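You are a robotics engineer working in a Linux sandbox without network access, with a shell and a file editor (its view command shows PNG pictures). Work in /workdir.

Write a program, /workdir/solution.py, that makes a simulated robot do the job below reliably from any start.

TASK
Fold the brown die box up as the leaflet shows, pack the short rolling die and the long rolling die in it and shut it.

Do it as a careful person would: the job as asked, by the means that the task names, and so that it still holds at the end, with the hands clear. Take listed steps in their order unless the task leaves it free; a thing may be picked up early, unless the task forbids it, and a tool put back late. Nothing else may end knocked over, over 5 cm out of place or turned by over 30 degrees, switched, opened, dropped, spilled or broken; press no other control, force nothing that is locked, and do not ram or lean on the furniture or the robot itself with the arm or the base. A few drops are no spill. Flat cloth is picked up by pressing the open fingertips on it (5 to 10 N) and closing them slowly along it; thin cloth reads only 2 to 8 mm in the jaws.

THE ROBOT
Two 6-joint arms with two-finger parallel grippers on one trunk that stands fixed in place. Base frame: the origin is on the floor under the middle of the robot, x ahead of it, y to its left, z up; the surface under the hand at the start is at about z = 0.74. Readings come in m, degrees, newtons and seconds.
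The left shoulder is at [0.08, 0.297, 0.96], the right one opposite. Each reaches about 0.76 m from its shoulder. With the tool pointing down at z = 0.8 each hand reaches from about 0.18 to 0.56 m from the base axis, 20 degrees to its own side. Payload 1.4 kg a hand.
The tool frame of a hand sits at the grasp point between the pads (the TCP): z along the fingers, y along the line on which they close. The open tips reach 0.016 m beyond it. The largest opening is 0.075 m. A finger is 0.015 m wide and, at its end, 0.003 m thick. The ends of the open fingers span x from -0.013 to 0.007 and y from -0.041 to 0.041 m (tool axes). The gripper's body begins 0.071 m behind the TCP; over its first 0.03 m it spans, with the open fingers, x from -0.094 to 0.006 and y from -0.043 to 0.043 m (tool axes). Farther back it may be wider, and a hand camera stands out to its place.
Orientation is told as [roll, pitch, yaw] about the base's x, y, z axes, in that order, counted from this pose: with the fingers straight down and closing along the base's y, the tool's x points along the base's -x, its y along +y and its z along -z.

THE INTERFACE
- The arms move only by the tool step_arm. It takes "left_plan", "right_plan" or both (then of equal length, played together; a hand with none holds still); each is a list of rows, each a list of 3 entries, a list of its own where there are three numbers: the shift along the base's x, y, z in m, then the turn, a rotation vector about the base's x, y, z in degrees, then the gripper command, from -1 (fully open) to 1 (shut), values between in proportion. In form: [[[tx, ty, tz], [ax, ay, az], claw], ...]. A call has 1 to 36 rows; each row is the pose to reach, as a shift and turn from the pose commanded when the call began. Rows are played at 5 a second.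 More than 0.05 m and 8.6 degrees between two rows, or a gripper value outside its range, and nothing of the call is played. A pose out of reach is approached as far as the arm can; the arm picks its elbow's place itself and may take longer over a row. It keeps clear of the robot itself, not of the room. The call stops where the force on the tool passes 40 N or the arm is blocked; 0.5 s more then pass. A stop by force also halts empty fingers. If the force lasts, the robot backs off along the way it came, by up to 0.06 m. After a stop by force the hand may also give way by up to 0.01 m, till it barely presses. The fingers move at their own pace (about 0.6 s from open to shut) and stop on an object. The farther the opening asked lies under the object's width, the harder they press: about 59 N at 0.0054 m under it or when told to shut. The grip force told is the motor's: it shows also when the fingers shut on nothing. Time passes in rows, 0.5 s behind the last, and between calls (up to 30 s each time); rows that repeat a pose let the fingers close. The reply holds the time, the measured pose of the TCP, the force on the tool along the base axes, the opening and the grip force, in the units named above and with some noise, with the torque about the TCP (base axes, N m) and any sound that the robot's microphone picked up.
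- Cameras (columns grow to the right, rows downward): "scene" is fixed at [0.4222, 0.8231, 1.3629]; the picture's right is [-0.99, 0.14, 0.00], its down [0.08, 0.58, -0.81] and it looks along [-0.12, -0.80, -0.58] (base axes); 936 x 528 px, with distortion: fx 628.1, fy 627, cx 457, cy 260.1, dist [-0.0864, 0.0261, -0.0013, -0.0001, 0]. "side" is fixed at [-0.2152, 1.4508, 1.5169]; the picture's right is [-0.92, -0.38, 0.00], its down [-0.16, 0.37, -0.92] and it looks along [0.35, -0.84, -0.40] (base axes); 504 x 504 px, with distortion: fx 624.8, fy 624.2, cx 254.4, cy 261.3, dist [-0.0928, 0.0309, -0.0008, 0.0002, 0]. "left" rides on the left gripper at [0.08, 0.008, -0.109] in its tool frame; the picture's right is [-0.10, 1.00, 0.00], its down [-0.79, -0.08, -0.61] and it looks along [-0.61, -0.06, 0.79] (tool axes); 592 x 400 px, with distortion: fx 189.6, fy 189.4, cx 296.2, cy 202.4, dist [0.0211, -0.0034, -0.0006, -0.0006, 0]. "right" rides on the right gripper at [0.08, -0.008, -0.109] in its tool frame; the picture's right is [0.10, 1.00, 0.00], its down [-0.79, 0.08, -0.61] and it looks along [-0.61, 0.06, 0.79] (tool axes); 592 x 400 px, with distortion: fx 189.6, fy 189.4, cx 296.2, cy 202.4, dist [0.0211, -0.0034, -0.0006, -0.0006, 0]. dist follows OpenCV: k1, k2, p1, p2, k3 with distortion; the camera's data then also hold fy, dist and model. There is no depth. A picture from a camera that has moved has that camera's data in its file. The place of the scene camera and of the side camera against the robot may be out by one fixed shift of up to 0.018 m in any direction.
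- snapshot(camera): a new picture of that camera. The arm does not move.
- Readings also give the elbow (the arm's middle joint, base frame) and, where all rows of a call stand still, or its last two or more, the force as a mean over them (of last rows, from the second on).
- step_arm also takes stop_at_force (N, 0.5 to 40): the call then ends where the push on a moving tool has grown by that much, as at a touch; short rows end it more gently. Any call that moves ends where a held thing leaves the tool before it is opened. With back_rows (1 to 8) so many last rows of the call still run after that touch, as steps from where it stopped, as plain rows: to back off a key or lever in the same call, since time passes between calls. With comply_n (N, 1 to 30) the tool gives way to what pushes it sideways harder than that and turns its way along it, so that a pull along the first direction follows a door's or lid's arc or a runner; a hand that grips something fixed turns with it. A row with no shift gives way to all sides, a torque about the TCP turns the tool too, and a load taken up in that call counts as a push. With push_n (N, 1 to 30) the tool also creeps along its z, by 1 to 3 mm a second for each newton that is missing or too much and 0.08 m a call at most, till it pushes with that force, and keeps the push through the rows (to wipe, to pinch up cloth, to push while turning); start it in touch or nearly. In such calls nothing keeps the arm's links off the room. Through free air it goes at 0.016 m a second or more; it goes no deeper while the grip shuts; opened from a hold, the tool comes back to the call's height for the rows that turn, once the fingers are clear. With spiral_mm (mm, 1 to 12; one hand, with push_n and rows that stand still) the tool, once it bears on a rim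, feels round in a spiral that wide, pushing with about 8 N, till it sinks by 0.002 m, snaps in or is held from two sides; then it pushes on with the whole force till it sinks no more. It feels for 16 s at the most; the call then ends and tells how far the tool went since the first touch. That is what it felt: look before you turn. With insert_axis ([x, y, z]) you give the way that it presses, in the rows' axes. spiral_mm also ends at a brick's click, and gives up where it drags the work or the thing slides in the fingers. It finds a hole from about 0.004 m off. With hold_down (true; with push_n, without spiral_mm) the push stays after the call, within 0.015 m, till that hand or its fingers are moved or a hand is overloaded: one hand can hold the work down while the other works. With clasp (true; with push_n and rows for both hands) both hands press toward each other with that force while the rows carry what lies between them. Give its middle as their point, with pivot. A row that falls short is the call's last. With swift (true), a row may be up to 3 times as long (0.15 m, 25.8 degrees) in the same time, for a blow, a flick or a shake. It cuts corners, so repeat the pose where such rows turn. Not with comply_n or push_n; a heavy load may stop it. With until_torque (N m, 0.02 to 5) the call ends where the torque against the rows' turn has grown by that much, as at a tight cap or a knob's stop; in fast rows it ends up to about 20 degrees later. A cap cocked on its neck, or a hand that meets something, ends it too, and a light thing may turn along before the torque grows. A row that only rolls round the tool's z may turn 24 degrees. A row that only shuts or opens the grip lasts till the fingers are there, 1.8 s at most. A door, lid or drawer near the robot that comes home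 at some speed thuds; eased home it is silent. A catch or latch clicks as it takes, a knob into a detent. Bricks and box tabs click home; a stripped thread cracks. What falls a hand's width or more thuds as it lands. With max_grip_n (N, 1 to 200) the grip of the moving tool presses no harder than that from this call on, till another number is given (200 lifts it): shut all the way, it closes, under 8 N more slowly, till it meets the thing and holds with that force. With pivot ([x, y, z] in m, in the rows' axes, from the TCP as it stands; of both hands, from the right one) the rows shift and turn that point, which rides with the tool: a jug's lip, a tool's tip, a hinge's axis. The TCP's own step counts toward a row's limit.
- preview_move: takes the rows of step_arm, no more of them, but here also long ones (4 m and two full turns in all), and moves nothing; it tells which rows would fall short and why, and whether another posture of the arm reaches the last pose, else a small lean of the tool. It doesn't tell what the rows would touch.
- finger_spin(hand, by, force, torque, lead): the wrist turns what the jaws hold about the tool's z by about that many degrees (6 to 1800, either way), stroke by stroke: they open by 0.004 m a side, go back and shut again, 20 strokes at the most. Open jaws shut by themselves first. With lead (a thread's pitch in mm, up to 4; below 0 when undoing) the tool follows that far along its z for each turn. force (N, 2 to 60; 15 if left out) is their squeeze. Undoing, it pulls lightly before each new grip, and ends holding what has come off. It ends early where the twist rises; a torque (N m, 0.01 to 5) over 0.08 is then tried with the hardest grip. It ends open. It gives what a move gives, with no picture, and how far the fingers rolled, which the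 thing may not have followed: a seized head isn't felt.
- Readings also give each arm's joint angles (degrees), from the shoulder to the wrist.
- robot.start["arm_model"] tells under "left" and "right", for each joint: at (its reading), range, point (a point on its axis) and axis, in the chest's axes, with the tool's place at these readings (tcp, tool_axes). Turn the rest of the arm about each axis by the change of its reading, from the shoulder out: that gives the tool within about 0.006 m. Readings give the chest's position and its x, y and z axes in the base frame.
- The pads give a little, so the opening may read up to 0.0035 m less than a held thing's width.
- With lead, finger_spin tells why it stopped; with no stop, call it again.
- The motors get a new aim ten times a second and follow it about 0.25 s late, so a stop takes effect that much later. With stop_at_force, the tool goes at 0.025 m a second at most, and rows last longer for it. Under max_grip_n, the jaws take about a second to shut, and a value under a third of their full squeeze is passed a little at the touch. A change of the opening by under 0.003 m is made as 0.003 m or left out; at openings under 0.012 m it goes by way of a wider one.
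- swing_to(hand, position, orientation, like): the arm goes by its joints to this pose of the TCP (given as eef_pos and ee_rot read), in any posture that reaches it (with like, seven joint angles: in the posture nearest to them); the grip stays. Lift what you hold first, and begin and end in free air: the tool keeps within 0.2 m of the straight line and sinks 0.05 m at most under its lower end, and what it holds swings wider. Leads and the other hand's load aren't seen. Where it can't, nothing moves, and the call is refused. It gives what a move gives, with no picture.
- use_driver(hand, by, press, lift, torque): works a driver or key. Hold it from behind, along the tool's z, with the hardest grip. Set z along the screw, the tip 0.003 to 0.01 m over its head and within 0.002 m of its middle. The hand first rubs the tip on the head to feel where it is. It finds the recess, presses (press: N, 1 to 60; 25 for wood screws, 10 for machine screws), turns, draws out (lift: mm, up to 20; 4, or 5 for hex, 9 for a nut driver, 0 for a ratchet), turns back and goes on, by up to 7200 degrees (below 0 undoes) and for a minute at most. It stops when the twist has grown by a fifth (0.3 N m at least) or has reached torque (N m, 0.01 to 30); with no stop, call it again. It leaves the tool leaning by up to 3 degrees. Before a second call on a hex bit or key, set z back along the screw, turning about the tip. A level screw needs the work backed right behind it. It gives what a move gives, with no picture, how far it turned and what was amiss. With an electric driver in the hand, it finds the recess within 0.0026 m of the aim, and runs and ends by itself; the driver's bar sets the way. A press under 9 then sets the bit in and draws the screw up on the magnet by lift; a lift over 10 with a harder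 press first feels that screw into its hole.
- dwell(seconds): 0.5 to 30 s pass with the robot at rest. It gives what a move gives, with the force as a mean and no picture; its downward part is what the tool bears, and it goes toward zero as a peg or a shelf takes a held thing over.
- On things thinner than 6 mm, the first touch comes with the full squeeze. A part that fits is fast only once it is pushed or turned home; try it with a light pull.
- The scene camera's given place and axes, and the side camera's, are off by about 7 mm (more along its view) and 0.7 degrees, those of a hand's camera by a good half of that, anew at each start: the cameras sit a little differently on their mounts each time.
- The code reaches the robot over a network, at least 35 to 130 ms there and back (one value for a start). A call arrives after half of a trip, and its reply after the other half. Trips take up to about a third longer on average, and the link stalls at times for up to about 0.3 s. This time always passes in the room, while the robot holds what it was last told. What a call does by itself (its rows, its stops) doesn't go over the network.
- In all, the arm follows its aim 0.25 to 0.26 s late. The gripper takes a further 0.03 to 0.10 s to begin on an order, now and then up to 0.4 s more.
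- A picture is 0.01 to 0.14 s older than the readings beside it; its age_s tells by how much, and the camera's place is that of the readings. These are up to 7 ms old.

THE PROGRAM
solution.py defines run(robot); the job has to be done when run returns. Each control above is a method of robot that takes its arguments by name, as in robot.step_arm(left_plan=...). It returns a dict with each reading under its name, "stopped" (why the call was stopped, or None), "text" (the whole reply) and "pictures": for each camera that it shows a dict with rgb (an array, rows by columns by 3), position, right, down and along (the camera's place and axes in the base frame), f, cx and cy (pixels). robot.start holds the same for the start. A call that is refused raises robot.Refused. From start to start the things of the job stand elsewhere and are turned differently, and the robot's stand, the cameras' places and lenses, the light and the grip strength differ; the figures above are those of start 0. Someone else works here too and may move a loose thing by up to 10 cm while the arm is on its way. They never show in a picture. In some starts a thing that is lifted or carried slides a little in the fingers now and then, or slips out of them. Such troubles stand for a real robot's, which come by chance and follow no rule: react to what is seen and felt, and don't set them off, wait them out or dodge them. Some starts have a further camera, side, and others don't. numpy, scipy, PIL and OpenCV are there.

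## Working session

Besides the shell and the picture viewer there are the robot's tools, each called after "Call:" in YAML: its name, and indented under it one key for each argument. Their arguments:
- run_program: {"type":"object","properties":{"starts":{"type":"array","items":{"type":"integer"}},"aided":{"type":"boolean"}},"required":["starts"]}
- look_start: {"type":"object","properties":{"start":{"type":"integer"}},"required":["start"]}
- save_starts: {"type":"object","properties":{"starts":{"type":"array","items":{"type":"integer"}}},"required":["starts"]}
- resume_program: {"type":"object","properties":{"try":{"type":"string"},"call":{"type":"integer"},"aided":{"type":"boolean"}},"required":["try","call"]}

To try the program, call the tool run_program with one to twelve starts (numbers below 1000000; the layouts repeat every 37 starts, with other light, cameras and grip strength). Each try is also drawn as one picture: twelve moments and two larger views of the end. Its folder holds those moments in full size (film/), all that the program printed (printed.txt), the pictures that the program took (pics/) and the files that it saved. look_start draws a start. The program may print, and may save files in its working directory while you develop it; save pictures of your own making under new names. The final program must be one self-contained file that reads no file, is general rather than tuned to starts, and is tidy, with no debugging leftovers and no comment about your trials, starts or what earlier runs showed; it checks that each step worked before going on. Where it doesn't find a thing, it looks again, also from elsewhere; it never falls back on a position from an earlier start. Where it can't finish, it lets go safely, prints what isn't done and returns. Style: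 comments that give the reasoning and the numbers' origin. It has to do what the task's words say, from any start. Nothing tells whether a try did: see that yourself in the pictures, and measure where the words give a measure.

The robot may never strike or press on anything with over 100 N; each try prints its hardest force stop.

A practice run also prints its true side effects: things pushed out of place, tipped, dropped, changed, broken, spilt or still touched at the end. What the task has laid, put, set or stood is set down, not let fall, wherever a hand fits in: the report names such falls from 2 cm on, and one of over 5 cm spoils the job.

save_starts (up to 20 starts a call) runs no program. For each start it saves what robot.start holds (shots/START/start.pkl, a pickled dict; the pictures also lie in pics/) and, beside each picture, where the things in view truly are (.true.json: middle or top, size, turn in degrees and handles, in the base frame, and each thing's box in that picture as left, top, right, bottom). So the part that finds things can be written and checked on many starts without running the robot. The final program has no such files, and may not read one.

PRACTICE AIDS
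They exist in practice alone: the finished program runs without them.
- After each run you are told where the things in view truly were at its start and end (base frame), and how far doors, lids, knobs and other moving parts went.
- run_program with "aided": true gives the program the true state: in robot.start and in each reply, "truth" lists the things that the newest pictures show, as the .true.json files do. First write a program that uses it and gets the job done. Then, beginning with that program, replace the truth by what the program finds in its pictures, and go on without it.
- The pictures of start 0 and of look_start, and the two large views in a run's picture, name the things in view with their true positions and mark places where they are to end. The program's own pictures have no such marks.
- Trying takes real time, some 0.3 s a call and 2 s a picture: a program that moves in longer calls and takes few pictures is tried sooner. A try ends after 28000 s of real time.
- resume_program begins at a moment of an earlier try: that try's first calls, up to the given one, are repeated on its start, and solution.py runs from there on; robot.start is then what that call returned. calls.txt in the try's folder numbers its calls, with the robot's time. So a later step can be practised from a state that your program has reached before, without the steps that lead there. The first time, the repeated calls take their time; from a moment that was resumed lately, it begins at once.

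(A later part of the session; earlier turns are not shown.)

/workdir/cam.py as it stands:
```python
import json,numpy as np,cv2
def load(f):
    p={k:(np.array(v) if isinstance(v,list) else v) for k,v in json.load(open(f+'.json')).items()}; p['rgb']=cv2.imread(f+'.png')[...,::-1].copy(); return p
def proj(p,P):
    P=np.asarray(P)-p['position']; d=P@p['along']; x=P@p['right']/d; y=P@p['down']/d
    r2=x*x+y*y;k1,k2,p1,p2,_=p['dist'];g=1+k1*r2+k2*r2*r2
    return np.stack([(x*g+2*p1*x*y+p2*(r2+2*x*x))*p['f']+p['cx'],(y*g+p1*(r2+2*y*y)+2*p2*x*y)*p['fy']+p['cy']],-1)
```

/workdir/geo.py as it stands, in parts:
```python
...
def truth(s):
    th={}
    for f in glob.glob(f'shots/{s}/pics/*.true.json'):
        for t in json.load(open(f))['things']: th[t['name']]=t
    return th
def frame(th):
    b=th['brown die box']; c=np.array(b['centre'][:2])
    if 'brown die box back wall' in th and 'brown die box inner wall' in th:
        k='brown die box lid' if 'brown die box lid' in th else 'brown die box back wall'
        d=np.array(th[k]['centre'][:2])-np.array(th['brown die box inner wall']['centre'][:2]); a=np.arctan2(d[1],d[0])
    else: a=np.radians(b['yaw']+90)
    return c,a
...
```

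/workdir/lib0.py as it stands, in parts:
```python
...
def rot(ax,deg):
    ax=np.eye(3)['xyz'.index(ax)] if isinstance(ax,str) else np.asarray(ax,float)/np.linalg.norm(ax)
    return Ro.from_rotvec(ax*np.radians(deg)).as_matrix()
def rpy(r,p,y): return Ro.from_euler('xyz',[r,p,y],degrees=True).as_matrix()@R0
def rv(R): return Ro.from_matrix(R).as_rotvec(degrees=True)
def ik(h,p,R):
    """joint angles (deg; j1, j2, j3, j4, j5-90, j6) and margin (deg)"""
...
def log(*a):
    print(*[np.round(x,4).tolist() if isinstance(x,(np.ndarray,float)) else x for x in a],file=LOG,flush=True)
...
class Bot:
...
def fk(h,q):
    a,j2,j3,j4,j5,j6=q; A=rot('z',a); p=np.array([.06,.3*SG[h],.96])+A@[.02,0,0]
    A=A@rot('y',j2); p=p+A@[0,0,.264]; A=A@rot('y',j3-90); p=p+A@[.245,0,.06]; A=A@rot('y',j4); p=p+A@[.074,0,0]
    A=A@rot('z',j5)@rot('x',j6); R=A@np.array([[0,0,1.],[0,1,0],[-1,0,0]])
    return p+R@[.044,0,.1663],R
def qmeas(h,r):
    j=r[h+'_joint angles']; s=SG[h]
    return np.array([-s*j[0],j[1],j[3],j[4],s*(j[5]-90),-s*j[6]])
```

Call:
run_program:
  starts: [22]

```text
start 22: the program ran to its end; ended at 90 s after 82 calls; force stops 0; side effects: none; picture: runs/006_start22/film.png
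truly, at the start (base frame, m): brown die box middle [0.362, -0.063, 0.741], turned -86.0 degrees; short rolling die middle [0.464, 0.232, 0.748], turned -105.0 degrees; brown die box inside top [0.364, -0.063, 0.743], turned -86.0 degrees; long rolling die middle [0.285, -0.327, 0.748], turned -23.0 degrees; brown die box left side middle [0.355, 0.04, 0.741], turned to -0.0 degrees (shut 90.0, open 0.0); brown die box left front ear middle [0.272, 0.033, 0.741], turned to -0.0 degrees (shut 90.0, open 0.0); brown die box left back ear middle [0.437, 0.046, 0.741], turned to 0.0 degrees (shut 90.0, open 0.0); brown die box front wall middle [0.279, -0.07, 0.741], turned to -0.0 degrees (shut 90.0, open 0.0); brown die box right front ear middle [0.288, -0.172, 0.741], turned to -0.0 degrees (shut 90.0, open 0.0); brown die box right side middle [0.37, -0.166, 0.741], turned to -0.0 degrees (shut 90.0, open 0.0); brown die box wall top middle [0.25, -0.072, 0.741], turned to -0.0 degrees (shut 90.0, open 0.0); brown die box back wall middle [0.446, -0.057, 0.741], turned to -0.0 degrees (shut 90.0, open 0.0); brown die box left lid wing middle [0.519, 0.039, 0.741], turned to 0.0 degrees (shut 90.0, open 0.0); brown die box inner wall middle [0.22, -0.074, 0.741], turned to -0.0 degrees (shut 90.0, open 0.0); brown die box right back ear middle [0.453, -0.16, 0.741], turned to 0.0 degrees (shut 90.0, open 0.0); brown die box lid middle [0.523, -0.051, 0.741], turned to -0.0 degrees (shut 90.0, open 0.0)
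truly, at the end (base frame, m): brown die box middle [0.362, -0.063, 0.741], turned -86.0 degrees; short rolling die middle [0.464, 0.232, 0.748], turned -105.0 degrees; brown die box inside top [0.364, -0.063, 0.743], turned -86.0 degrees; long rolling die middle [0.285, -0.327, 0.748], turned -23.0 degrees; brown die box right side middle [0.37, -0.166, 0.741], turned to -0.0 degrees (shut 90.0, open 0.0); brown die box right front ear middle [0.288, -0.172, 0.741], turned to -0.0 degrees (shut 90.0, open 0.0); brown die box right back ear middle [0.453, -0.16, 0.741], turned to 0.0 degrees (shut 90.0, open 0.0); brown die box front wall middle [0.279, -0.07, 0.741], turned to -0.0 degrees (shut 90.0, open 0.0); brown die box wall top middle [0.25, -0.072, 0.741], turned to -0.0 degrees (shut 90.0, open 0.0); brown die box back wall middle [0.446, -0.057, 0.741], turned to -0.0 degrees (shut 90.0, open 0.0); brown die box left back ear middle [0.437, 0.046, 0.741], turned to 0.0 degrees (shut 90.0, open 0.0); brown die box left side middle [0.355, 0.04, 0.741], turned to -0.0 degrees (shut 90.0, open 0.0); brown die box inner wall middle [0.22, -0.074, 0.741], turned to -0.0 degrees (shut 90.0, open 0.0); brown die box right lid wing middle [0.533, -0.141, 0.741], turned to 0.0 degrees (shut 90.0, open 0.0); brown die box left front ear middle [0.272, 0.033, 0.741], turned to -0.0 degrees (shut 90.0, open 0.0); brown die box lid middle [0.523, -0.051, 0.741], turned to -0.0 degrees (shut 90.0, open 0.0)
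truly, parts that move: brown die box left side turns from 90 (shut) to 0 (open) degrees: -0 at the start, -0 to -0 on the way, -0 at the end; brown die box left front ear turns from 90 (shut) to 0 (open) degrees: -0 at the start, -0 to -0 on the way, -0 at the end; brown die box left back ear turns from 90 (shut) to 0 (open) degrees: 0 at the start, 0 to 0 on the way, 0 at the end; brown die box front wall turns from 90 (shut) to 0 (open) degrees: -0 at the start, -0 to -0 on the way, -0 at the end; brown die box right front ear turns from 90 (shut) to 0 (open) degrees: -0 at the start, -0 to -0 on the way, -0 at the end; brown die box right side turns from 90 (shut) to 0 (open) degrees: -0 at the start, -0 to -0 on the way, -0 at the end; brown die box wall top turns from 90 (shut) to 0 (open) degrees: -0 at the start, -0 to -0 on the way, -0 at the end; brown die box back wall turns from 90 (shut) to 0 (open) degrees: -0 at the start, -0 to -0 on the way, -0 at the end
```

```bash
cd /workdir; cat > a1.py <<'E'
from lib0 import *
import glob,sys
np.set_printoptions(precision=2,suppress=True,linewidth=200,floatmode='fixed',sign=' ')
R=sorted(glob.glob('runs/*'))[-1]
prev={}
for c in pickle.load(open(R+'/rec.pkl','rb')):
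    if c['tag']=='snap': continue
    o=[]
    for h in SG:
        qc=ik(h,*c['cmd'][h][:2])[0]; r=c['r']; qm=ik(h,r[h+'_eef_pos'],rpy(*r[h+'_ee_rot']))[0]; qm=qmeas(h,r)
        o+=[''.join('+' if x>.01 else '-' if x<-.01 else '0' for x in qc-prev.get(h,qc)),np.round(qm-qc,1)]; prev[h]=qc
    print(c['n'],len(c['rows']['left']),*[x if isinstance(x,str) else ' '.join('%4.1f'%y for y in x) for x in o])
E
python3 a1.py
```

```text
1 6 000000 -0.4 -0.4 -1.2  1.1  0.8 -0.4 000000  0.3 -1.2 -0.1  0.7 -0.6  0.4
2 1 000000 -0.4 -0.4 -1.2  1.1  0.8 -0.4 000000  0.3 -1.2 -0.1  0.6 -0.6  0.4
3 1 000000 -0.4 -0.4 -1.2  1.1  0.8 -0.4 000000  0.3 -1.2 -0.1  0.6 -0.6  0.4
4 1 ++-+++ -0.3 -0.5 -0.8  0.7  0.5 -0.3 ++-+++  0.0 -0.7  0.2  0.3 -0.4  0.2
5 1 ++-+++ -0.2 -0.7 -0.5  0.4  0.3 -0.4 ++-+++  0.0 -0.8  0.5  0.1 -0.7 -0.1
6 1 ++-+++ -0.3 -0.5 -0.2  0.4 -0.0 -0.6 ++-+++ -0.3 -0.9  0.5 -0.2 -0.5 -0.4
7 1 ++-+++ -0.1 -0.7  0.1  0.1 -0.3 -0.4 ++-+++ -0.2 -0.9  0.5 -0.3 -0.8 -0.4
8 1 ++-+++ -0.2 -0.7  0.4 -0.1 -0.3 -0.4 ++-+++ -0.1 -0.8  0.5 -0.6 -0.6 -0.4
9 1 ++-+++ -0.3 -0.6  0.3  0.1 -0.4 -0.5 ++-+++ -0.2 -0.7  0.3 -0.5 -0.3 -0.2
10 1 ++-+++ -0.1 -0.8  0.6 -0.3 -0.7 -0.4 ++-+++ -0.1 -0.5  0.0 -0.4 -0.5 -0.2
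11 1 ++-+++ -0.2 -0.7  0.6 -0.2 -0.6 -0.3 ++-+++ -0.1 -0.4 -0.1 -0.2 -0.7 -0.4
12 1 ++-+++ -0.3 -0.8  0.7 -0.7 -0.6 -0.5 ++-+++  0.0 -0.8  0.2 -0.6 -0.7 -0.4
13 1 ++-+++ -0.2 -0.8  0.8 -0.8 -0.6 -0.6 ++-+++  0.0 -0.8  0.4 -0.4 -0.6 -0.3
14 1 000000 -0.2 -0.8  0.8 -0.8 -0.6 -0.6 000000  0.0 -0.8  0.3 -0.5 -0.6 -0.2
15 1 --+--- -0.0 -0.5  0.5 -0.6 -0.4 -0.3 --+---  0.2 -0.5 -0.1 -0.1 -0.3  0.0
16 1 --+---  0.1 -0.2  0.2 -0.3 -0.1  0.0 --+---  0.3 -0.2  0.0  0.0  0.0  0.3
17 1 --+---  0.3  0.0 -0.1 -0.1  0.3  0.2 --+---  0.4  0.1 -0.3  0.4  0.0  0.5
18 1 --+---  0.2  0.4 -0.1  0.2  0.4  0.3 --+---  0.5  0.3 -0.1  0.1  0.2  0.7
19 1 --+---  0.4  0.6 -0.4  0.4  0.4  0.5 --+---  0.4  0.7 -0.4  0.5  0.5  0.7
20 1 --+---  0.3  0.9 -0.2  0.3  0.6  0.6 --+---  0.3  0.8 -0.2  0.3  0.8  0.7
21 1 --+---  0.1  1.2 -0.5  0.6  0.9  0.4 --+---  0.4  1.1 -0.4  0.5  0.4  0.4
22 1 --+---  0.2  1.4 -0.8  0.8  0.7  0.6 --+---  0.3  1.3 -0.6  0.8  0.7  0.4
23 1 --+---  0.5  1.1 -0.3  0.4  0.7  0.4 --+---  0.3  1.1 -0.4  0.6  0.4  0.6
24 1 --+---  0.3  0.9 -0.2  0.3  0.5  0.4 --+---  0.2  0.9 -0.1  0.3  0.6  0.6
25 1 --+---  0.5  0.9 -0.5  0.7  0.6  0.5 --+---  0.3  1.3 -0.6  0.7  0.5  0.4
26 1 000000  0.5  0.9 -0.3  0.5  0.6  0.5 000000  0.3  1.2 -0.5  0.6  0.5  0.4
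29 2 ++-+++ -0.3 -1.2  1.1 -0.7 -0.6 -0.2 ++-+++  0.0 -0.3  0.4 -1.2 -0.5 -0.4
30 1 000000 -0.1 -1.1  1.0 -0.7 -0.5 -0.2 000000  0.0 -0.3  0.4 -1.2 -0.5 -0.4
31 2 --+---  0.2  0.8 -0.2  0.6  0.8  0.4 --+---  0.2  1.4 -0.4  0.4  0.4  0.4
32 1 000000  0.2  0.8 -0.2  0.6  0.8  0.5 000000  0.2  1.4 -0.4  0.4  0.4  0.4
33 5 ++-+++ -0.3 -1.0  0.8 -0.4 -0.5 -0.4 ++-+++ -0.4 -0.8  0.7 -0.9 -0.4 -0.6
34 1 000000 -0.3 -1.0  0.8 -0.5 -0.6 -0.4 000000 -0.4 -0.8  0.7 -0.9 -0.4 -0.6
35 5 --+---  0.5  1.0 -0.2  0.4  0.6  0.7 --+---  0.1  1.4 -1.0  1.1  0.5  0.2
36 1 000000  0.4  1.0 -0.2  0.4  0.6  0.7 000000  0.1  1.4 -0.9  1.1  0.5  0.3
37 15 ++-+++ -0.0 -1.0  0.9 -0.7 -1.0 -0.3 ++-+++ -0.1 -0.8  0.6 -1.0 -0.5 -0.1
38 1 000000 -0.0 -1.0  0.9 -0.7 -1.0 -0.3 000000 -0.1 -0.8  0.6 -1.0 -0.5 -0.1
39 15 --+---  0.4  0.8 -0.1  0.4  0.6  0.6 --+---  0.0  1.2 -0.7  1.0  0.7  0.3
40 1 000000  0.4  0.8 -0.1  0.4  0.6  0.6 000000  0.0  1.2 -0.7  0.9  0.7  0.3
41 13 +---++ -0.1  1.4  0.2  0.3 -0.7 -0.3 +---++  0.1  0.7  0.4  0.8 -0.7 -0.0
44 13 -++++- -0.0 -0.9 -0.1 -0.6 -0.4  0.4 -++++-  0.3 -1.0  0.3 -1.0  0.2  0.6
47 13 +-+-++ -0.5  0.9 -0.2  0.8 -0.5 -0.7 +-+-++ -0.2  1.2 -0.5  1.0 -0.4 -0.4
50 13 -+---+  0.3 -0.8  0.8  0.1  0.5 -0.5 -+---+  0.2 -0.3 -0.1  0.5  0.5 -0.8
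53 13 +-++++ -0.3 -0.2 -0.6 -0.4 -0.6 -0.1 +-++++ -0.4  0.4 -0.4 -0.5  0.1 -0.2
56 13 ++---- -0.3 -0.2  0.4  0.2  0.6  0.6 ++---- -0.3  0.1  0.2  0.7  0.3  0.6
59 13 -++-++  0.5 -0.4 -0.5  0.4 -0.8 -0.0 -++-++  0.4 -0.8 -0.4  1.0 -0.6 -0.0
62 13 +--+-+ -0.2  0.7  0.7 -0.4  0.5 -0.8 +--+-+ -0.1  1.1  0.3 -0.6  0.6 -0.5
65 13 -++-+-  0.2 -0.8  0.0  0.2 -0.9  0.5 -++-+-  0.3 -0.6 -0.4  0.6 -0.5  0.4
68 13 +--+-- -0.3  0.7  0.7 -0.5  0.7  0.1 +--+-- -0.3  0.8  0.5 -0.7  0.5 -0.0
71 13 ++--++ -0.2 -0.1  0.8  0.3 -0.8 -0.4 ++--++ -0.1  0.1  0.3  0.8 -0.4 -0.3
74 13 -++-++  0.1 -0.5 -0.7  0.7 -0.5 -0.5 -++-++  0.2 -1.0 -0.5  1.1 -0.7 -0.8
77 13 ++++-+ -0.2 -0.6 -0.0 -0.7 -0.1 -0.3 ++++-+ -0.3 -0.4 -0.5 -0.4  0.1 -0.6
80 13 +-++-- -0.2  1.2 -0.5 -0.1  0.6  0.8 +-++-- -0.3  0.9 -0.2 -0.6  0.6  0.4
```

```bash
cd /workdir
cat > fit0.py <<'E'
import numpy as np,cv2
from scipy.spatial.transform import Rotation as Ro
from scipy.ndimage import map_coordinates,gaussian_filter
from cam import proj
half=[(-165.5,0),(-165.5,25),(-168.5,27),(-168.5,57),(-165.5,59),(-165.5,71),(-116.5,75),(-109.7,75),(-109.7,78),None,(-111.7,80),(-111.7,119),(-92,127.8),(-54,127.8),None,(-53,129.7),(53,129.7),None,(54,127.8),(92,127.8),(111.7,119),(111.7,80),None,
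 (114.5,74),(118.6,87),(130,98.5),(145,109),(162.6,118),(186,118),(203,74),None,(213,68.5),(256,56.8),(256,0)]
def model():
    P=[];N=[]
    def seg(a,b):
        a,b=np.array(a,float),np.array(b,float); L=np.linalg.norm(b-a)
        if L<7: return
        for t in np.linspace(2.5,L-2.5,max(2,int(L/3))):
            d=(b-a)/L
            for s in(1,-1): P.append((a+t*d)*[1,s]); N.append(np.array([-d[1],d[0]])*[1,s])
    for a,b in zip(half,half[1:]):
        if a and b: seg(a,b)
    S=[(-52,23.5),(-48,23.5),(-48,60),(-52,60),(-52,23.5)]
    for a,b in zip(S,S[1:]): seg(a,b)
    P=np.array(P);N=np.array(N)
    return np.c_[P,0*P[:,0]+3]/1000,np.c_[N,0*P[:,0]]
MP,MN=model()
def moved(p,x,piv):
    R=Ro.from_rotvec(x[3:]).as_matrix(); q=dict(p); q['position']=R@(p['position']-piv)+piv+x[:3]
    for k in('right','down','along'): q[k]=R@p[k]
    return q
def fit(p,c,B,piv):
    P=MP@B.T+c; N=MN@B.T; f=p['rgb'].astype('f4'); S=gaussian_filter(f[...,0]-.7*f[...,1]-.0*f[...,2],.7); lum=gaussian_filter(f[...,1],1); x=np.zeros(6)
    for rad in (22,16,10,6,4,3,3,2,2):
        q=moved(p,x,piv); X=proj(q,P); n=proj(q,P+N*.001)-X; t=proj(q,P+np.cross(N,[0,0,1])*.001)-X; t/=np.linalg.norm(t,axis=1)[:,None]; n-=t*(n*t).sum(1)[:,None]; n/=np.linalg.norm(n,axis=1)[:,None]
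        d=np.arange(-rad-1,rad+1.1,.5); Y=X[:,None]+d[None,:,None]*n[:,None]
        v=map_coordinates(S,[Y[...,1],Y[...,0]],order=1,cval=np.nan); g=np.nan_to_num(v[:,:-2]-v[:,2:]); k=g[:,1:-1].argmax(1)+1; i=np.arange(len(k))
        a,b_,c_=g[i,k-1],g[i,k],g[i,k+1]; e=d[k+1]+.25*np.clip((a-c_)/(a-2*b_+c_-1e-9),-1,1)
        Yo=X+(e+4)[:,None]*n; out=map_coordinates(lum,[Yo[:,1],Yo[:,0]],order=1)
        ok=(b_>.35*np.percentile(b_,90))&((P-q['position'])@q['along']>.03)&(out>45)
        J=np.stack([((proj(moved(p,x+1e-5*np.eye(6)[j],piv),P)-X)*n).sum(1)/1e-5 for j in range(6)],1)
        w=ok*1.; pr=np.diag([1/.01]*3+[1/.07]*3)**2
        for it in range(5):
            dx=np.linalg.solve(J.T@(J*w[:,None])+pr,J.T@(w*e)-pr@x); r=e-J@dx; w=ok/(1+(r/(rad/5))**2)
        x=x+dx
    return x,r,ok,moved(p,x,piv),P
if __name__=='__main__':
    import pickle,sys
    from lib0 import *
    from geo import truth,frame
    c,a=frame(truth(int(sys.argv[1].split('start')[1]))); B=rot('z',np.degrees(a)); c=np.r_[c,.74]
    rec=[r for r in pickle.load(open(sys.argv[1]+'/rec.pkl','rb')) if r['tag']=='snap' and r['cam'] in SG]
    for h in SG:
      for r in rec:
        if r['cam']!=h: continue
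        p=r['pic']; R=rpy(*r['r'][h+'_ee_rot']); tcp=np.array(r['r'][h+'_eef_pos'])
        x,res,ok,q,P=fit(p,c,B,tcp)
        print(h[0],r['n'],'dTCP',np.round(x[:3]*1000,1),'dR',np.round(np.degrees(x[3:]),1),'tool',np.round(R.T@np.degrees(x[3:]),1),ok.sum(),'%.2f'%np.median(abs(res[ok])),qmeas(h,r['r']).round())
E
python3 fit0.py runs/006_start22
```

```text
l 27 dTCP [-4.6  4.8  3.8] dR [0.4 3.9 2.7] tool [-0.4  2.7 -3.9] 354 0.21 [-17.  30. 101.  44. -18. -18.]
l 42 dTCP [-13.2   3.7  -4.8] dR [-0.7  3.8  2. ] tool [ 1.4  3.1 -2.8] 266 0.18 [-15.  27.  96.  30.  -4.  14.]
l 45 dTCP [ 3.8 -1.5 -0.3] dR [0.2 2.3 3.1] tool [-1.3  1.9 -3.1] 147 0.14 [-16.  31. 102.  56.  -4. -58.]
l 48 dTCP [-9.9 -0.1  1.5] dR [-0.7  3.9  2.3] tool [-0.3  3.6 -2.7] 229 0.21 [-12.  24. 104.  35.  -1. -16.]
l 51 dTCP [-9.   7.2 -2.6] dR [-0.   3.8  2.5] tool [-0.1  3.  -3.4] 295 0.17 [-20.  27.  96.  33. -10.  -7.]
l 54 dTCP [-0.6 -0.7  6.3] dR [0.5 2.9 2.6] tool [ 0.6  2.5 -3. ] 407 0.20 [-16.  27. 107.  58. -10.  -6.]
l 57 dTCP [-3.9  1.3  4.2] dR [0.1 3.7 2.3] tool [-1.   2.7 -3.4] 344 0.23 [-14.  27.  97.  51. -17. -33.]
l 60 dTCP [-1.6  3.1  6.4] dR [0.5 3.7 2.8] tool [-1.   2.6 -3.7] 355 0.26 [-17.  33. 106.  40. -16. -33.]
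l 63 dTCP [-1.2  3.6  2.9] dR [0.3 4.  2.3] tool [ 0.6  2.2 -4. ] 347 0.19 [-16.  28. 101.  55. -32.  -9.]
l 66 dTCP [-5.9  3.4  6.7] dR [0.9 3.7 2.9] tool [-2.8  2.4 -3.1] 208 0.32 [-24.  32. 105.  36.  -1. -53.]
l 69 dTCP [2.5 5.4 2.2] dR [0.4 3.9 2.1] tool [-1.2  2.  -3.9] 418 0.25 [-20.  25. 101.  52. -32. -54.]
l 72 dTCP [-6.6  6.5  1.4] dR [0.4 4.3 2.3] tool [ 0.4  2.4 -4.3] 356 0.18 [-19.  25.  97.  46. -30.  -5.]
l 75 dTCP [-9.1  8.8 -0.1] dR [0.2 3.7 2.8] tool [ 1.2  2.5 -3.7] 341 0.18 [-22.  34.  99.  33. -13.  15.]
l 78 dTCP [-8.1  4.2  2.3] dR [0.2 3.4 2.7] tool [ 1.5  2.2 -3.4] 317 0.13 [-18.  34. 101.  41. -13.  21.]
l 81 dTCP [-6.8  0.4  3.3] dR [-0.1  3.5  2.5] tool [ 0.9  2.5 -3.4] 425 0.16 [-10.  30. 104.  44. -17.   5.]
r 28 dTCP [ 0.1 -2.  -7. ] dR [2.1 3.3 0.1] tool [-2.1  3.1  1. ] 295 0.19 [  7.  28. 104.  47.  20.   8.]
r 43 dTCP [-1.5 -5.1 -7.5] dR [ 1.  3. -0.] tool [0.2 2.4 2.1] 255 0.21 [ 9. 25. 99. 33. 35. 40.]
r 46 dTCP [ 4.   0.3 -2.8] dR [ 1.5  2.9 -0.4] tool [-2.8  0.8  1.5] 381 0.16 [  9.  29. 105.  59.  36. -32.]
r 49 dTCP [ 2.1 -6.  -6.7] dR [ 1.2  3.4 -0.1] tool [-1.5  2.4  2.2] 312 0.14 [ 12.  22. 106.  38.  38.  10.]
r 52 dTCP [-2.  -1.3 -5.8] dR [1.4 3.1 0.4] tool [-0.7  2.9  1.6] 239 0.22 [ 4. 26. 98. 36. 29. 18.]
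r 55 dTCP [ 5.5 -4.2 -4.5] dR [ 2.2  2.9 -0.7] tool [-1.8  3.   1.2] 321 0.29 [  8.  26. 110.  60.  29.  19.]
r 58 dTCP [ 1.  -4.  -6.3] dR [ 1.8  3.2 -0.4] tool [-2.6  2.2  1.4] 361 0.25 [ 10.  26. 100.  54.  21.  -7.]
r 61 dTCP [ 2.   0.3 -5.8] dR [ 2.   3.2 -0.1] tool [-2.7  2.4  1.1] 317 0.17 [  7.  31. 109.  43.  23.  -7.]
r 64 dTCP [ 2.1 -3.8 -5.4] dR [ 1.8  3.  -0.3] tool [-1.4  3.2  0.4] 347 0.24 [  8.  26. 103.  58.   7.  16.]
r 67 dTCP [ 1.3  2.7 -3.8] dR [ 1.8  3.1 -0. ] tool [-2.7  1.3  2. ] 348 0.15 [  0.  30. 107.  39.  38. -28.]
r 70 dTCP [ 1.7  0.7 -9.7] dR [ 2.2  3.3 -0.5] tool [-3.6  1.5  0.8] 317 0.16 [  4.  23. 104.  55.   7. -29.]
r 73 dTCP [-1.3 -4.5 -7.3] dR [ 1.8  3.1 -0. ] tool [-1.   3.4  0.8] 302 0.23 [  5.  23. 100.  50.   9.  21.]
r 76 dTCP [-2.9 -1.  -3.9] dR [1.5 2.8 0. ] tool [0.3 2.8 1.4] 245 0.17 [  2.  31. 102.  36.  26.  41.]
r 79 dTCP [ 1.  -4.3 -4.7] dR [ 1.9  2.4 -0.3] tool [-0.1  2.8  1.3] 318 0.24 [  6.  32. 104.  44.  26.  46.]
r 82 dTCP [ 3.1 -5.6 -3.6] dR [ 1.   3.1 -0.1] tool [-0.2  3.   1.1] 313 0.25 [ 14.  27. 107.  46.  22.  30.]
```

```bash
cd /workdir; cat > a2.py <<'E'
from fit0 import *
from lib0 import *
from geo import truth,frame
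from scipy.optimize import least_squares
import sys
c,a=frame(truth(22)); B=rot('z',np.degrees(a)); c=np.r_[c,.74]
rec=[r for d in sys.argv[1:] for r in pickle.load(open(d+'/rec.pkl','rb')) if r['tag']=='snap' and r['cam'] in SG]
def frames(h,q):
    a,j2,j3,j4,j5,j6=q; A=rot('z',a); o=[np.array([.06,.3*SG[h],.96])]; ax=[A[:,2]]; p=o[0]+A@[.02,0,0]
    o.append(p);ax.append(A[:,1]); A=A@rot('y',j2); p=p+A@[0,0,.264]; o.append(p);ax.append(A[:,1]); A=A@rot('y',j3-90); p=p+A@[.245,0,.06]; o.append(p);ax.append(A[:,1]); A=A@rot('y',j4); p=p+A@[.074,0,0]
    o.append(p);ax.append(A[:,2]); A=A@rot('z',j5); o.append(p);ax.append(A[:,0]); return np.array(o),np.array(ax),A
def grav(h,q):
    o,ax,A=frames(h,q); M=[(1.3,(o[1]+o[2])/2,1),(1.,(o[2]+o[3])/2,2),(.45,(o[3]+o[4])/2,3),(.4,o[4],4),(.7,o[4]+A@[.08,0,0],5)]
    return np.array([sum(np.cross(p-o[j],[0,0,-9.8*m])@ax[j] for m,p,k in M if k>=j) for j in range(6)])
for h in SG:
    D=[]
    for r in rec:
        if r['cam']!=h: continue
        p=r['pic']; R=rpy(*r['r'][h+'_ee_rot']); tcp=np.array(r['r'][h+'_eef_pos'])
        x,res,ok,q,P=fit(p,c,B,tcp); qm=qmeas(h,r['r'])
        D.append((qm,tcp,R,x,grav(h,qm),np.sign(ik(h,*r['cmd'][h][:2])[0]-qm)))
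    print(np.round([d[4] for d in D[:3]],2))
    def res(z,mode,pr=True):
        o=[]
        for qm,tcp,R,x,g,s in D:
            dq=z[:6].copy()
            if mode>0: dq+=z[12:18]*g
            if mode>1: dq+=z[18:24]*s
            p0,R0_=fk(h,qm); p1,R1=fk(h,qm+dq)
            o.append(np.r_[(p1-p0+R1@z[6:9]/1000-x[:3])*1000,3*(rv(R1@R0_.T)+R1@z[9:12]-np.degrees(x[3:]))])
        return np.r_[np.ravel(o),z[:6]/3,z[6:9]/3,z[9:12]/.4,z[12:]/1] if pr else np.array(o)/[1,1,1,3,3,3]
    for mode in(0,1,2):
        z=least_squares(res,np.zeros(24),args=(mode,)).x; print(h,mode,np.round(z,2).reshape(4,6)[:2+mode].tolist(),'rms',np.round(res(z,mode,False).std(0),2))
E
python3 a2.py runs/006_start22
```

```text
[[ 0.    8.76  4.65  0.13  0.17 -0.  ]
 [ 0.    9.27  5.46  0.69  0.03 -0.  ]
 [ 0.    8.44  4.23 -0.23  0.04 -0.  ]]
left 0 [[0.74, 2.09, -0.4, 1.07, -0.63, -2.06], [1.08, -3.21, -12.06, 0.01, 0.25, 0.01]] rms [1.65 1.5  1.99 0.25 0.34 0.2 ]
left 1 [[0.78, 3.09, -1.68, 1.53, -0.86, -2.01], [0.77, -2.12, -8.94, -0.18, 0.14, -0.01], [-0.0, -0.15, 0.21, 1.17, 0.3, 0.0]] rms [1.15 1.36 1.93 0.24 0.22 0.19]
left 2 [[0.88, 2.9, -0.59, 1.49, -0.74, -1.97], [1.31, -3.07, -9.9, -0.01, 0.15, 0.01], [-0.0, -0.11, -0.03, 0.58, 0.4, 0.0], [-0.2, -0.07, -0.1, -0.24, 0.03, 0.02]] rms [0.84 0.69 1.91 0.21 0.17 0.13]
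[[ 0.    8.39  4.51  0.03 -0.19 -0.  ]
 [ 0.    8.79  5.32  0.56 -0.29 -0.  ]
 [ 0.    8.06  4.1  -0.3  -0.31  0.  ]]
right 0 [[-0.65, 2.44, -1.24, 1.54, 1.93, -0.45], [-3.59, -2.55, -1.89, -0.13, 0.24, 0.07]] rms [1.72 2.14 1.91 0.32 0.21 0.23]
right 1 [[-0.74, 7.59, -2.62, 2.25, 1.64, -0.66], [-3.45, -2.03, 0.01, -0.39, 0.06, 0.03], [0.0, -0.61, 0.19, 1.28, -0.23, 0.0]] rms [1.02 2.1  1.26 0.27 0.2  0.19]
right 2 [[-0.73, 7.22, -2.14, 2.19, 2.02, -0.72], [-3.08, -2.19, -1.28, -0.18, -0.1, 0.04], [-0.0, -0.53, 0.06, 0.85, 0.47, 0.0], [-0.27, -0.06, -0.04, -0.15, 0.03, -0.03]] rms [0.62 1.3  1.21 0.25 0.2  0.29]
```

```bash
cd /workdir; python3 - <<'E'
from cam import *
from lib0 import *
ims=[]
for s in (22,1,3,9,13,15):
    d=pickle.load(open(f'shots/{s}/start.pkl','rb'))
    row=[]
    for h in SG:
        p=d['pictures'][h]; R=rpy(*d[h+'_ee_rot']); t=np.array(d[h+'_eef_pos'])
        if s in(22,1): print(h,np.round(R.T@(p['position']-t),4),[np.round(R.T@p[k],3) for k in('right','down','along')],p['f'],p['cx'],p['cy'])
        im=cv2.resize(p['rgb'][160:220,230:380,::-1],None,fx=6,fy=6,interpolation=cv2.INTER_CUBIC)
        for y in(-.039,.039):
            X=proj(p,t+R@[.005,y,.016]); cv2.circle(im,(int((X[0]-230+.5)*6),int((X[1]-160+.5)*6)),3,(0,0,255),-1)
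        row.append(im[:240])
    ims.append(np.hstack(row))
cv2.imwrite('v/m.png',np.vstack(ims[:4]))
E
```

```text
left [ 0.0802  0.0073 -0.1089] [array([-0.097,  0.995, -0.   ]), array([-0.787, -0.077, -0.612]), array([-0.609, -0.059,  0.791])] 189.6 296.2 202.4
right [ 0.08   -0.0084 -0.1095] [array([ 0.098,  0.995, -0.001]), array([-0.788,  0.077, -0.611]), array([-0.608,  0.061,  0.791])] 189.6 296.2 202.4
left [ 0.0797  0.0073 -0.1092] [array([-0.096,  0.995,  0.001]), array([-0.787, -0.076, -0.612]), array([-0.609, -0.059,  0.791])] 189.6 296.2 202.4
right [ 0.0803 -0.0089 -0.1096] [array([0.099, 0.995, 0.001]), array([-0.787,  0.079, -0.612]), array([-0.609,  0.059,  0.791])] 189.6 296.2 202.4
```

View /workdir/v/m.png

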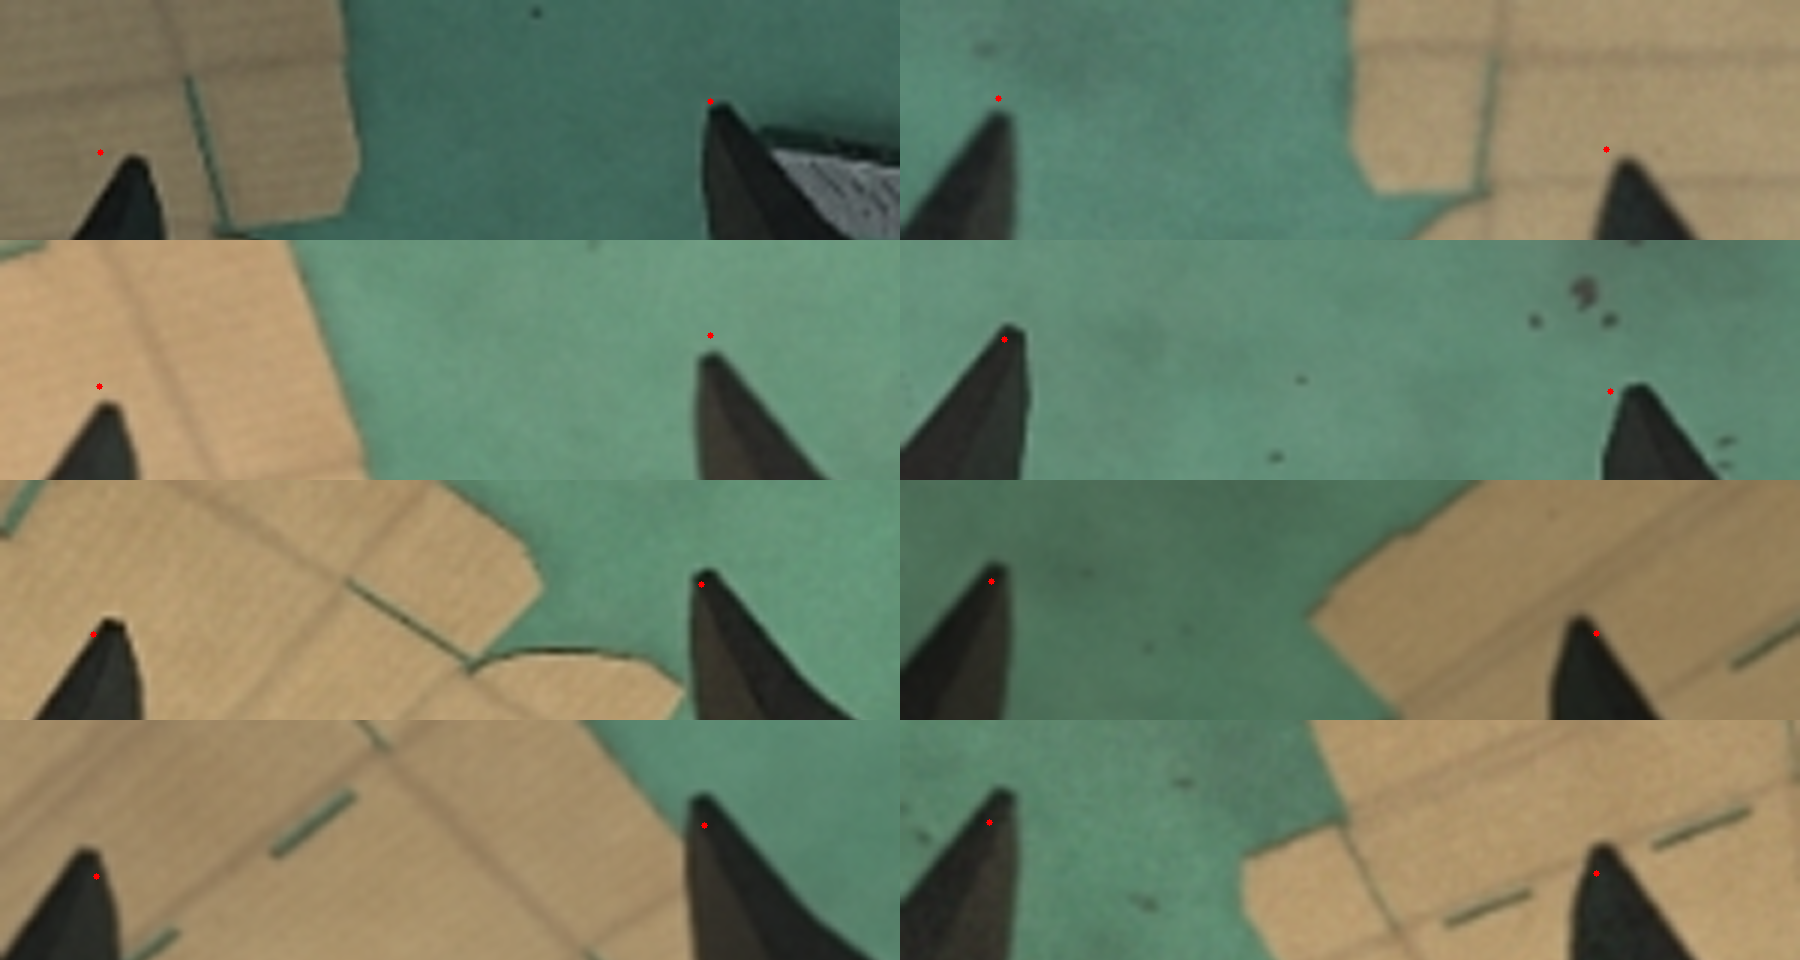

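```bash
cd /workdir; cat > tips.py <<'E'
from cam import *
from lib0 import *
from scipy.ndimage import map_coordinates,gaussian_filter
from scipy.optimize import least_squares
def tip_px(p,X):
    g=gaussian_filter(p['rgb'].astype('f4').max(2),.5)
    xs=X[0]+np.arange(-14,14.01,.25); ys=X[1]+np.arange(-14,20.01,.25)
    v=map_coordinates(g,np.meshgrid(ys,xs,indexing='ij'),order=1)
    dark=np.percentile(v[-24:],15); m=v<(dark+np.median(v[:48]))/2
    n,l=cv2.connectedComponents(m.astype('u1')); k=np.bincount(l[-1][l[-1]>0]).argmax(); m=l==k
    top=np.argmax(m.sum(1)>=4); return np.array([xs[m[top+8]].mean(),ys[top]])
def mount(p,t,R,gap):
    T=np.array([[.005,y*(gap/2+.0015),.016] for y in(-1,1)]); X=proj(p,t+T@R.T); Y=np.array([tip_px(p,x) for x in X])
    s=least_squares(lambda d:(proj(p,t+(T-d)@R.T)-Y).ravel(),np.zeros(3),x_scale=.001)
    return s.x,s.fun
if __name__=='__main__':
  for h in SG:
    o=[]
    for s in range(37):
        d=pickle.load(open(f'shots/{s}/start.pkl','rb'))
        try: x,f=mount(d['pictures'][h],np.array(d[h+'_eef_pos']),rpy(*d[h+'_ee_rot']),.075)
        except: continue
        if abs(f).max()<1: o.append(x*1000)
    print(h,len(o),np.round(np.mean(o,0),1),np.round(np.std(o,0),1))
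    for r in pickle.load(open('runs/005_start22/rec.pkl','rb')) if 0 else []: pass
    d=pickle.load(open(f'shots/22/start.pkl','rb')); print(mount(d['pictures'][h],np.array(d[h+'_eef_pos']),rpy(*d[h+'_ee_rot']),.075))
E
python3 tips.py
```

```text
left 30 [-1.9 -0.6  1.8] [3.8 2.7 4.9]
(array([ 0.00321375, -0.00279406, -0.00390658]), array([-0.02243211, -0.2725274 ,  0.0225365 ,  0.26413795]))
right 37 [-0.8  1.   0.7] [2.7 2.4 4.1]
(array([-0.00180149, -0.00112139,  0.00601614]), array([ 0.05346712, -0.62493307, -0.05339631,  0.64703441]))
```

```bash
cd /workdir
cat > lib1.py <<'E'
FR=np.array([.25,.9,.6,.6,.6,.45])+np.array([.15,.05,.05,.1,0,0])
CAL={'left':(np.array([0.74,2.09,-0.4,1.07,-0.63,-2.06]),np.array([1.08,-3.21,-12.06])-[4.5,-2.8,-5.1]),'right':(np.array([-0.65,2.44,-1.24,1.54,1.93,-0.45]),np.array([-3.59,-2.55,-1.89])-[-.5,-1.1,4.8])}
class Bot2:
    def __init__(s,robot):
        s.r=robot; s.last=robot.start; s.th={}; s.n=0; s.rec=[]
        s.cmd={h:list(s.meas(h)) for h in SG}; s.des={h:[*s.true(h),-1] for h in SG}; s.sg={h:np.zeros(6) for h in SG}; s.q={h:s.qm(h) for h in SG}
        if STATE: s.cmd,s.des,s.sg,s.q,s.n,s.th=pickle.loads(STATE)
        s.note(robot.start)
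    note,meas,box,state=Bot.note,Bot.meas,Bot.box,Bot.state
    def qm(s,h):
        q=ik(h,*s.meas(h))[0]; return qmeas(h,s.last) if q is None else q
    def true(s,h):
        p,R=fk(h,s.qm(h)+CAL[h][0]); return p+R@CAL[h][1]/1000,R
    def qof(s,h,p,R):
        q,m=ik(h,p-R@CAL[h][1]/1000,R)
        if q is None or m<0: raise Exception(('reach',h,p,m,q))
        return q-CAL[h][0]
    def keep(s,**k):
        s.rec.append(dict(n=s.n,state=pickle.dumps((s.cmd,s.des,s.sg,s.q,s.n,s.th)),cmd={h:list(v) for h,v in s.cmd.items()},true={h:s.true(h) for h in SG},th=dict(s.th),r={k:v for k,v in s.last.items() if k not in('pictures','text')},**k)); pickle.dump(s.rec,open('rec.pkl','wb'))
    def snap(s,*cams):
        for cam in cams:
            r=s.r.snapshot(camera=cam); s.n+=1; s.note(r); s.keep(tag='snap',cam=cam,pic=r['pictures'][cam])
    def play(s,paths,tag='',**kw):
        n=max(len(v) for v in paths.values())
        for k in range(0,n,36):
            a={}
            for h,v in paths.items():
                a[h+'_plan']=[]; P0,R0_=s.cmd[h]
                for i in range(k,min(n,k+36)):
                    p,R,g=v[min(i,len(v)-1)]; q=s.qof(h,p,R); s.sg[h]=np.clip(s.sg[h]+(q-s.q[h])/.12,-1,1); s.q[h]=q
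                    P,Q=fk(h,q+s.sg[h]*FR); a[h+'_plan'].append([(P-P0).tolist(),rv(Q@R0_.T).tolist(),float(g)])
                s.cmd[h]=[P,Q]; s.des[h]=[p,R,g]
            r=s.r.step_arm(**a,**kw); s.n+=1; s.last=r; s.note(r); s.keep(tag=tag)
            extra=[l for l in r['text'].split('\n') if l and not re.match('left|right|chest|t:',l)]
            log(s.n,tag,*[x for h in paths for x in (h[0],np.round((s.true(h)[0]-s.des[h][0])*1000).astype(int),'F',np.round(r[h+'_wrist_force']).astype(int))],s.state() if s.th else '',[e[:70] for e in extra] or '')
            if r['stopped']: raise Exception(r['stopped'])
        return r
    def line(s,h,pts,v=.025,w=6):
        out=[]; A=s.des[h]
        for B in pts:
            B=[A[i] if B[i] is None else B[i] for i in range(3)]; B[0]=np.asarray(B[0],float)
            d=rv(B[1]@A[1].T); n=int(max(1,np.ceil(np.linalg.norm(B[0]-A[0])/v-1e-6),np.ceil(np.linalg.norm(d)/w)))
            for i in range(1,n+1):
                t=i/n; out.append((A[0]+t*(B[0]-A[0]),Ro.from_rotvec(t*d,degrees=True).as_matrix()@A[1],B[2]))
            A=B
        return out
    def mv(s,tag='',v=.025,w=6,**hands): return s.play({h:s.line(h,p if isinstance(p,list) else [p],v,w) for h,p in hands.items()},tag)
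    def T(s,u,v,w,R,g=1,f=0,frame=None):
        """pose that puts the fingertip (f=+-1: that finger, 0: middle) at box coordinates (mm); R in the box frame"""
        c,B=frame or s.frame; Q=B@R
        return (c+B@np.array([u,v,w])/1000-Q@[-.003,f*(.0015+.01875*(1-g)),.016],Q,g)
sd=lambda a:np.sin(np.radians(a)); cd=lambda a:np.cos(np.radians(a))
E
cat > mk.py <<'E'
import sys,pickle,glob
st=None
if len(sys.argv)>2:
    d=glob.glob('runs/%03d_*'%int(sys.argv[2]))[0]; rec=pickle.load(open(d+'/rec.pkl','rb'))
    r=rec[-1] if len(sys.argv)<4 else [r for r in rec if r['n']==int(sys.argv[3])][0]; st=r['state']; print(d,r['n'],r['tag'])
open('solution.py','w').write('STATE=%r\n'%st+open('lib0.py').read()+open('lib1.py').read()+open(sys.argv[1]).read())
E
cat > last.sh <<'E'
R=$(ls -d runs/* | tail -1); echo $R; cat $R/log.txt; grep -A12 Traceback $R/printed.txt | tail -3
E
cat > e1.py <<'E'
def run(robot):
    b=Bot2(robot); b.frame=b.box(); T=b.T
    Rr=rpy(25,0,0); Rl=rpy(-35,0,0)
    L=lambda v,w,R=Rl: T(0,v,w,R,-1,1)
    b.mv(right=T(0,-50,30,Rr),left=L(145,30))
    b.mv('down',.005,right=T(0,-50,-12,Rr),left=L(145,-4))
    b.snap('left')
    for v in (135,130,125,120): b.mv('v%d'%v,.003,left=L(v,-3))
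    b.snap('left')
    for a in (0,5,10,20,30,45,60,75,90):
        r=44; b.mv('a%d'%a,.004,left=L(76.5+r*cd(a),r*sd(a)))
        if a in(10,45,90): b.snap('left','right')
E
python3 mk.py e1.py
```

```text
(no output)
```

Call:
run_program:
  starts: [22]
  aided: true

```text
start 22: the program ran to its end; ended at 20 s after 23 calls; force stops 0; side effects: die box is still touched; picture: runs/007_start22/film.png
truly, at the start (base frame, m): brown die box middle [0.362, -0.063, 0.741], turned -86.0 degrees; short rolling die middle [0.464, 0.232, 0.748], turned -105.0 degrees; brown die box inside top [0.364, -0.063, 0.743], turned -86.0 degrees; long rolling die middle [0.285, -0.327, 0.748], turned -23.0 degrees; brown die box left side middle [0.355, 0.04, 0.741], turned to -0.0 degrees (shut 90.0, open 0.0); brown die box left front ear middle [0.272, 0.033, 0.741], turned to -0.0 degrees (shut 90.0, open 0.0); brown die box left back ear middle [0.437, 0.046, 0.741], turned to 0.0 degrees (shut 90.0, open 0.0); brown die box front wall middle [0.279, -0.07, 0.741], turned to -0.0 degrees (shut 90.0, open 0.0); brown die box right front ear middle [0.288, -0.172, 0.741], turned to -0.0 degrees (shut 90.0, open 0.0); brown die box right side middle [0.37, -0.166, 0.741], turned to -0.0 degrees (shut 90.0, open 0.0); brown die box wall top middle [0.25, -0.072, 0.741], turned to -0.0 degrees (shut 90.0, open 0.0); brown die box back wall middle [0.446, -0.057, 0.741], turned to -0.0 degrees (shut 90.0, open 0.0); brown die box left lid wing middle [0.519, 0.039, 0.741], turned to 0.0 degrees (shut 90.0, open 0.0); brown die box inner wall middle [0.22, -0.074, 0.741], turned to -0.0 degrees (shut 90.0, open 0.0); brown die box right back ear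 middle [0.453, -0.16, 0.741], turned to 0.0 degrees (shut 90.0, open 0.0); brown die box lid middle [0.523, -0.051, 0.741], turned to -0.0 degrees (shut 90.0, open 0.0)
truly, at the end (base frame, m): brown die box middle [0.363, -0.062, 0.741], turned -86.0 degrees; short rolling die middle [0.464, 0.232, 0.748], turned -105.0 degrees; brown die box inside top [0.364, -0.062, 0.743], turned -86.0 degrees; long rolling die middle [0.285, -0.327, 0.748], turned -23.0 degrees; brown die box right side middle [0.37, -0.165, 0.741], turned to 0.0 degrees (shut 90.0, open 0.0); brown die box right front ear middle [0.288, -0.171, 0.742], turned to 0.0 degrees (shut 90.0, open 0.0); brown die box left side middle [0.355, 0.041, 0.742], turned to 0.0 degrees (shut 90.0, open 0.0); brown die box front wall middle [0.28, -0.069, 0.742], turned to 0.0 degrees (shut 90.0, open 0.0); brown die box right back ear middle [0.453, -0.159, 0.741], turned to 0.0 degrees (shut 90.0, open 0.0); brown die box back wall middle [0.446, -0.056, 0.741], turned to 0.0 degrees (shut 90.0, open 0.0); brown die box left front ear middle [0.273, 0.034, 0.742], turned to -0.0 degrees (shut 90.0, open 0.0); brown die box wall top middle [0.25, -0.071, 0.742], turned to -0.0 degrees (shut 90.0, open 0.0); brown die box left back ear middle [0.437, 0.047, 0.741], turned to 0.0 degrees (shut 90.0, open 0.0); brown die box inner wall middle [0.22, -0.073, 0.742], turned to -0.0 degrees (shut 90.0, open 0.0); brown die box right lid wing middle [0.533, -0.14, 0.742], turned to 0.0 degrees (shut 90.0, open 0.0); brown die box lid middle [0.524, -0.05, 0.742], turned to -0.0 degrees (shut 90.0, open 0.0)
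truly, parts that move: brown die box left side turns from 90 (shut) to 0 (open) degrees: -0 at the start, -0 to -0 on the way, 0 at the end; brown die box left front ear turns from 90 (shut) to 0 (open) degrees: -0 at the start, -0 to -0 on the way, -0 at the end; brown die box left back ear turns from 90 (shut) to 0 (open) degrees: 0 at the start, 0 to 0 on the way, 0 at the end; brown die box front wall turns from 90 (shut) to 0 (open) degrees: -0 at the start, -0 to -0 on the way, 0 at the end; brown die box right front ear turns from 90 (shut) to 0 (open) degrees: -0 at the start, -0 to -0 on the way, 0 at the end; brown die box right side turns from 90 (shut) to 0 (open) degrees: -0 at the start, -0 to -0 on the way, 0 at the end; brown die box wall top turns from 90 (shut) to 0 (open) degrees: -0 at the start, -0 to -0 on the way, -0 at the end; brown die box back wall turns from 90 (shut) to 0 (open) degrees: -0 at the start, -0 to -0 on the way, 0 at the end
```

```bash
cd /workdir; sh last.sh
```

```text
runs/007_start22
1  r [-6, 0, 0] F [-4, -1, 3] l [0, -1, 0] F [-1, -1, 2]  box [0.362, -0.063, 0.741] y-86.0 t0 
2 down r [-7, 0, 11] F [-1, -4, 10] l [-1, 2, 3] F [-2, 0, 6]  box [0.363, -0.063, 0.741] y-86.0 t0 
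4 v135 l [-2, 7, 2] F [-5, 7, 7]  box [0.363, -0.063, 0.741] y-86.0 t0 
5 v130 l [-2, 11, 1] F [-4, 9, 8]  box [0.363, -0.063, 0.741] y-86.0 t0 
6 v125 l [-1, 15, 0] F [-6, 9, 9]  box [0.363, -0.063, 0.741] y-86.0 t0 
7 v120 l [-1, 15, 0] F [-5, 8, 6]  box [0.363, -0.063, 0.741] y-86.0 t0 
9 a0 l [-2, 7, 0] F [-5, 2, 2]  box [0.363, -0.063, 0.741] y-86.0 t0 
10 a5 l [-2, 7, -3] F [-1, 2, -2]  box [0.363, -0.063, 0.741] y-86.0 t0 
11 a10 l [-1, 5, -4] F [4, 0, -5]  box [0.363, -0.063, 0.741] y-86.0 t0 
14 a20 l [1, 2, -3] F [0, 0, -3]  box [0.363, -0.062, 0.741] y-86.0 t0 
15 a30 l [2, 2, -2] F [2, -2, -5]  box [0.363, -0.062, 0.741] y-86.0 t0 
16 a45 l [0, 2, -2] F [0, 0, -4]  box [0.363, -0.062, 0.741] y-86.0 t0 
19 a60 l [1, 1, -2] F [0, -1, -3]  box [0.363, -0.062, 0.741] y-86.0 t0 
20 a75 l [-1, 1, -2] F [-4, 4, 1]  box [0.363, -0.062, 0.741] y-86.0 t0 
21 a90 l [-2, 1, 0] F [-2, 2, 0]  box [0.363, -0.062, 0.741] y-86.0 t0 
```

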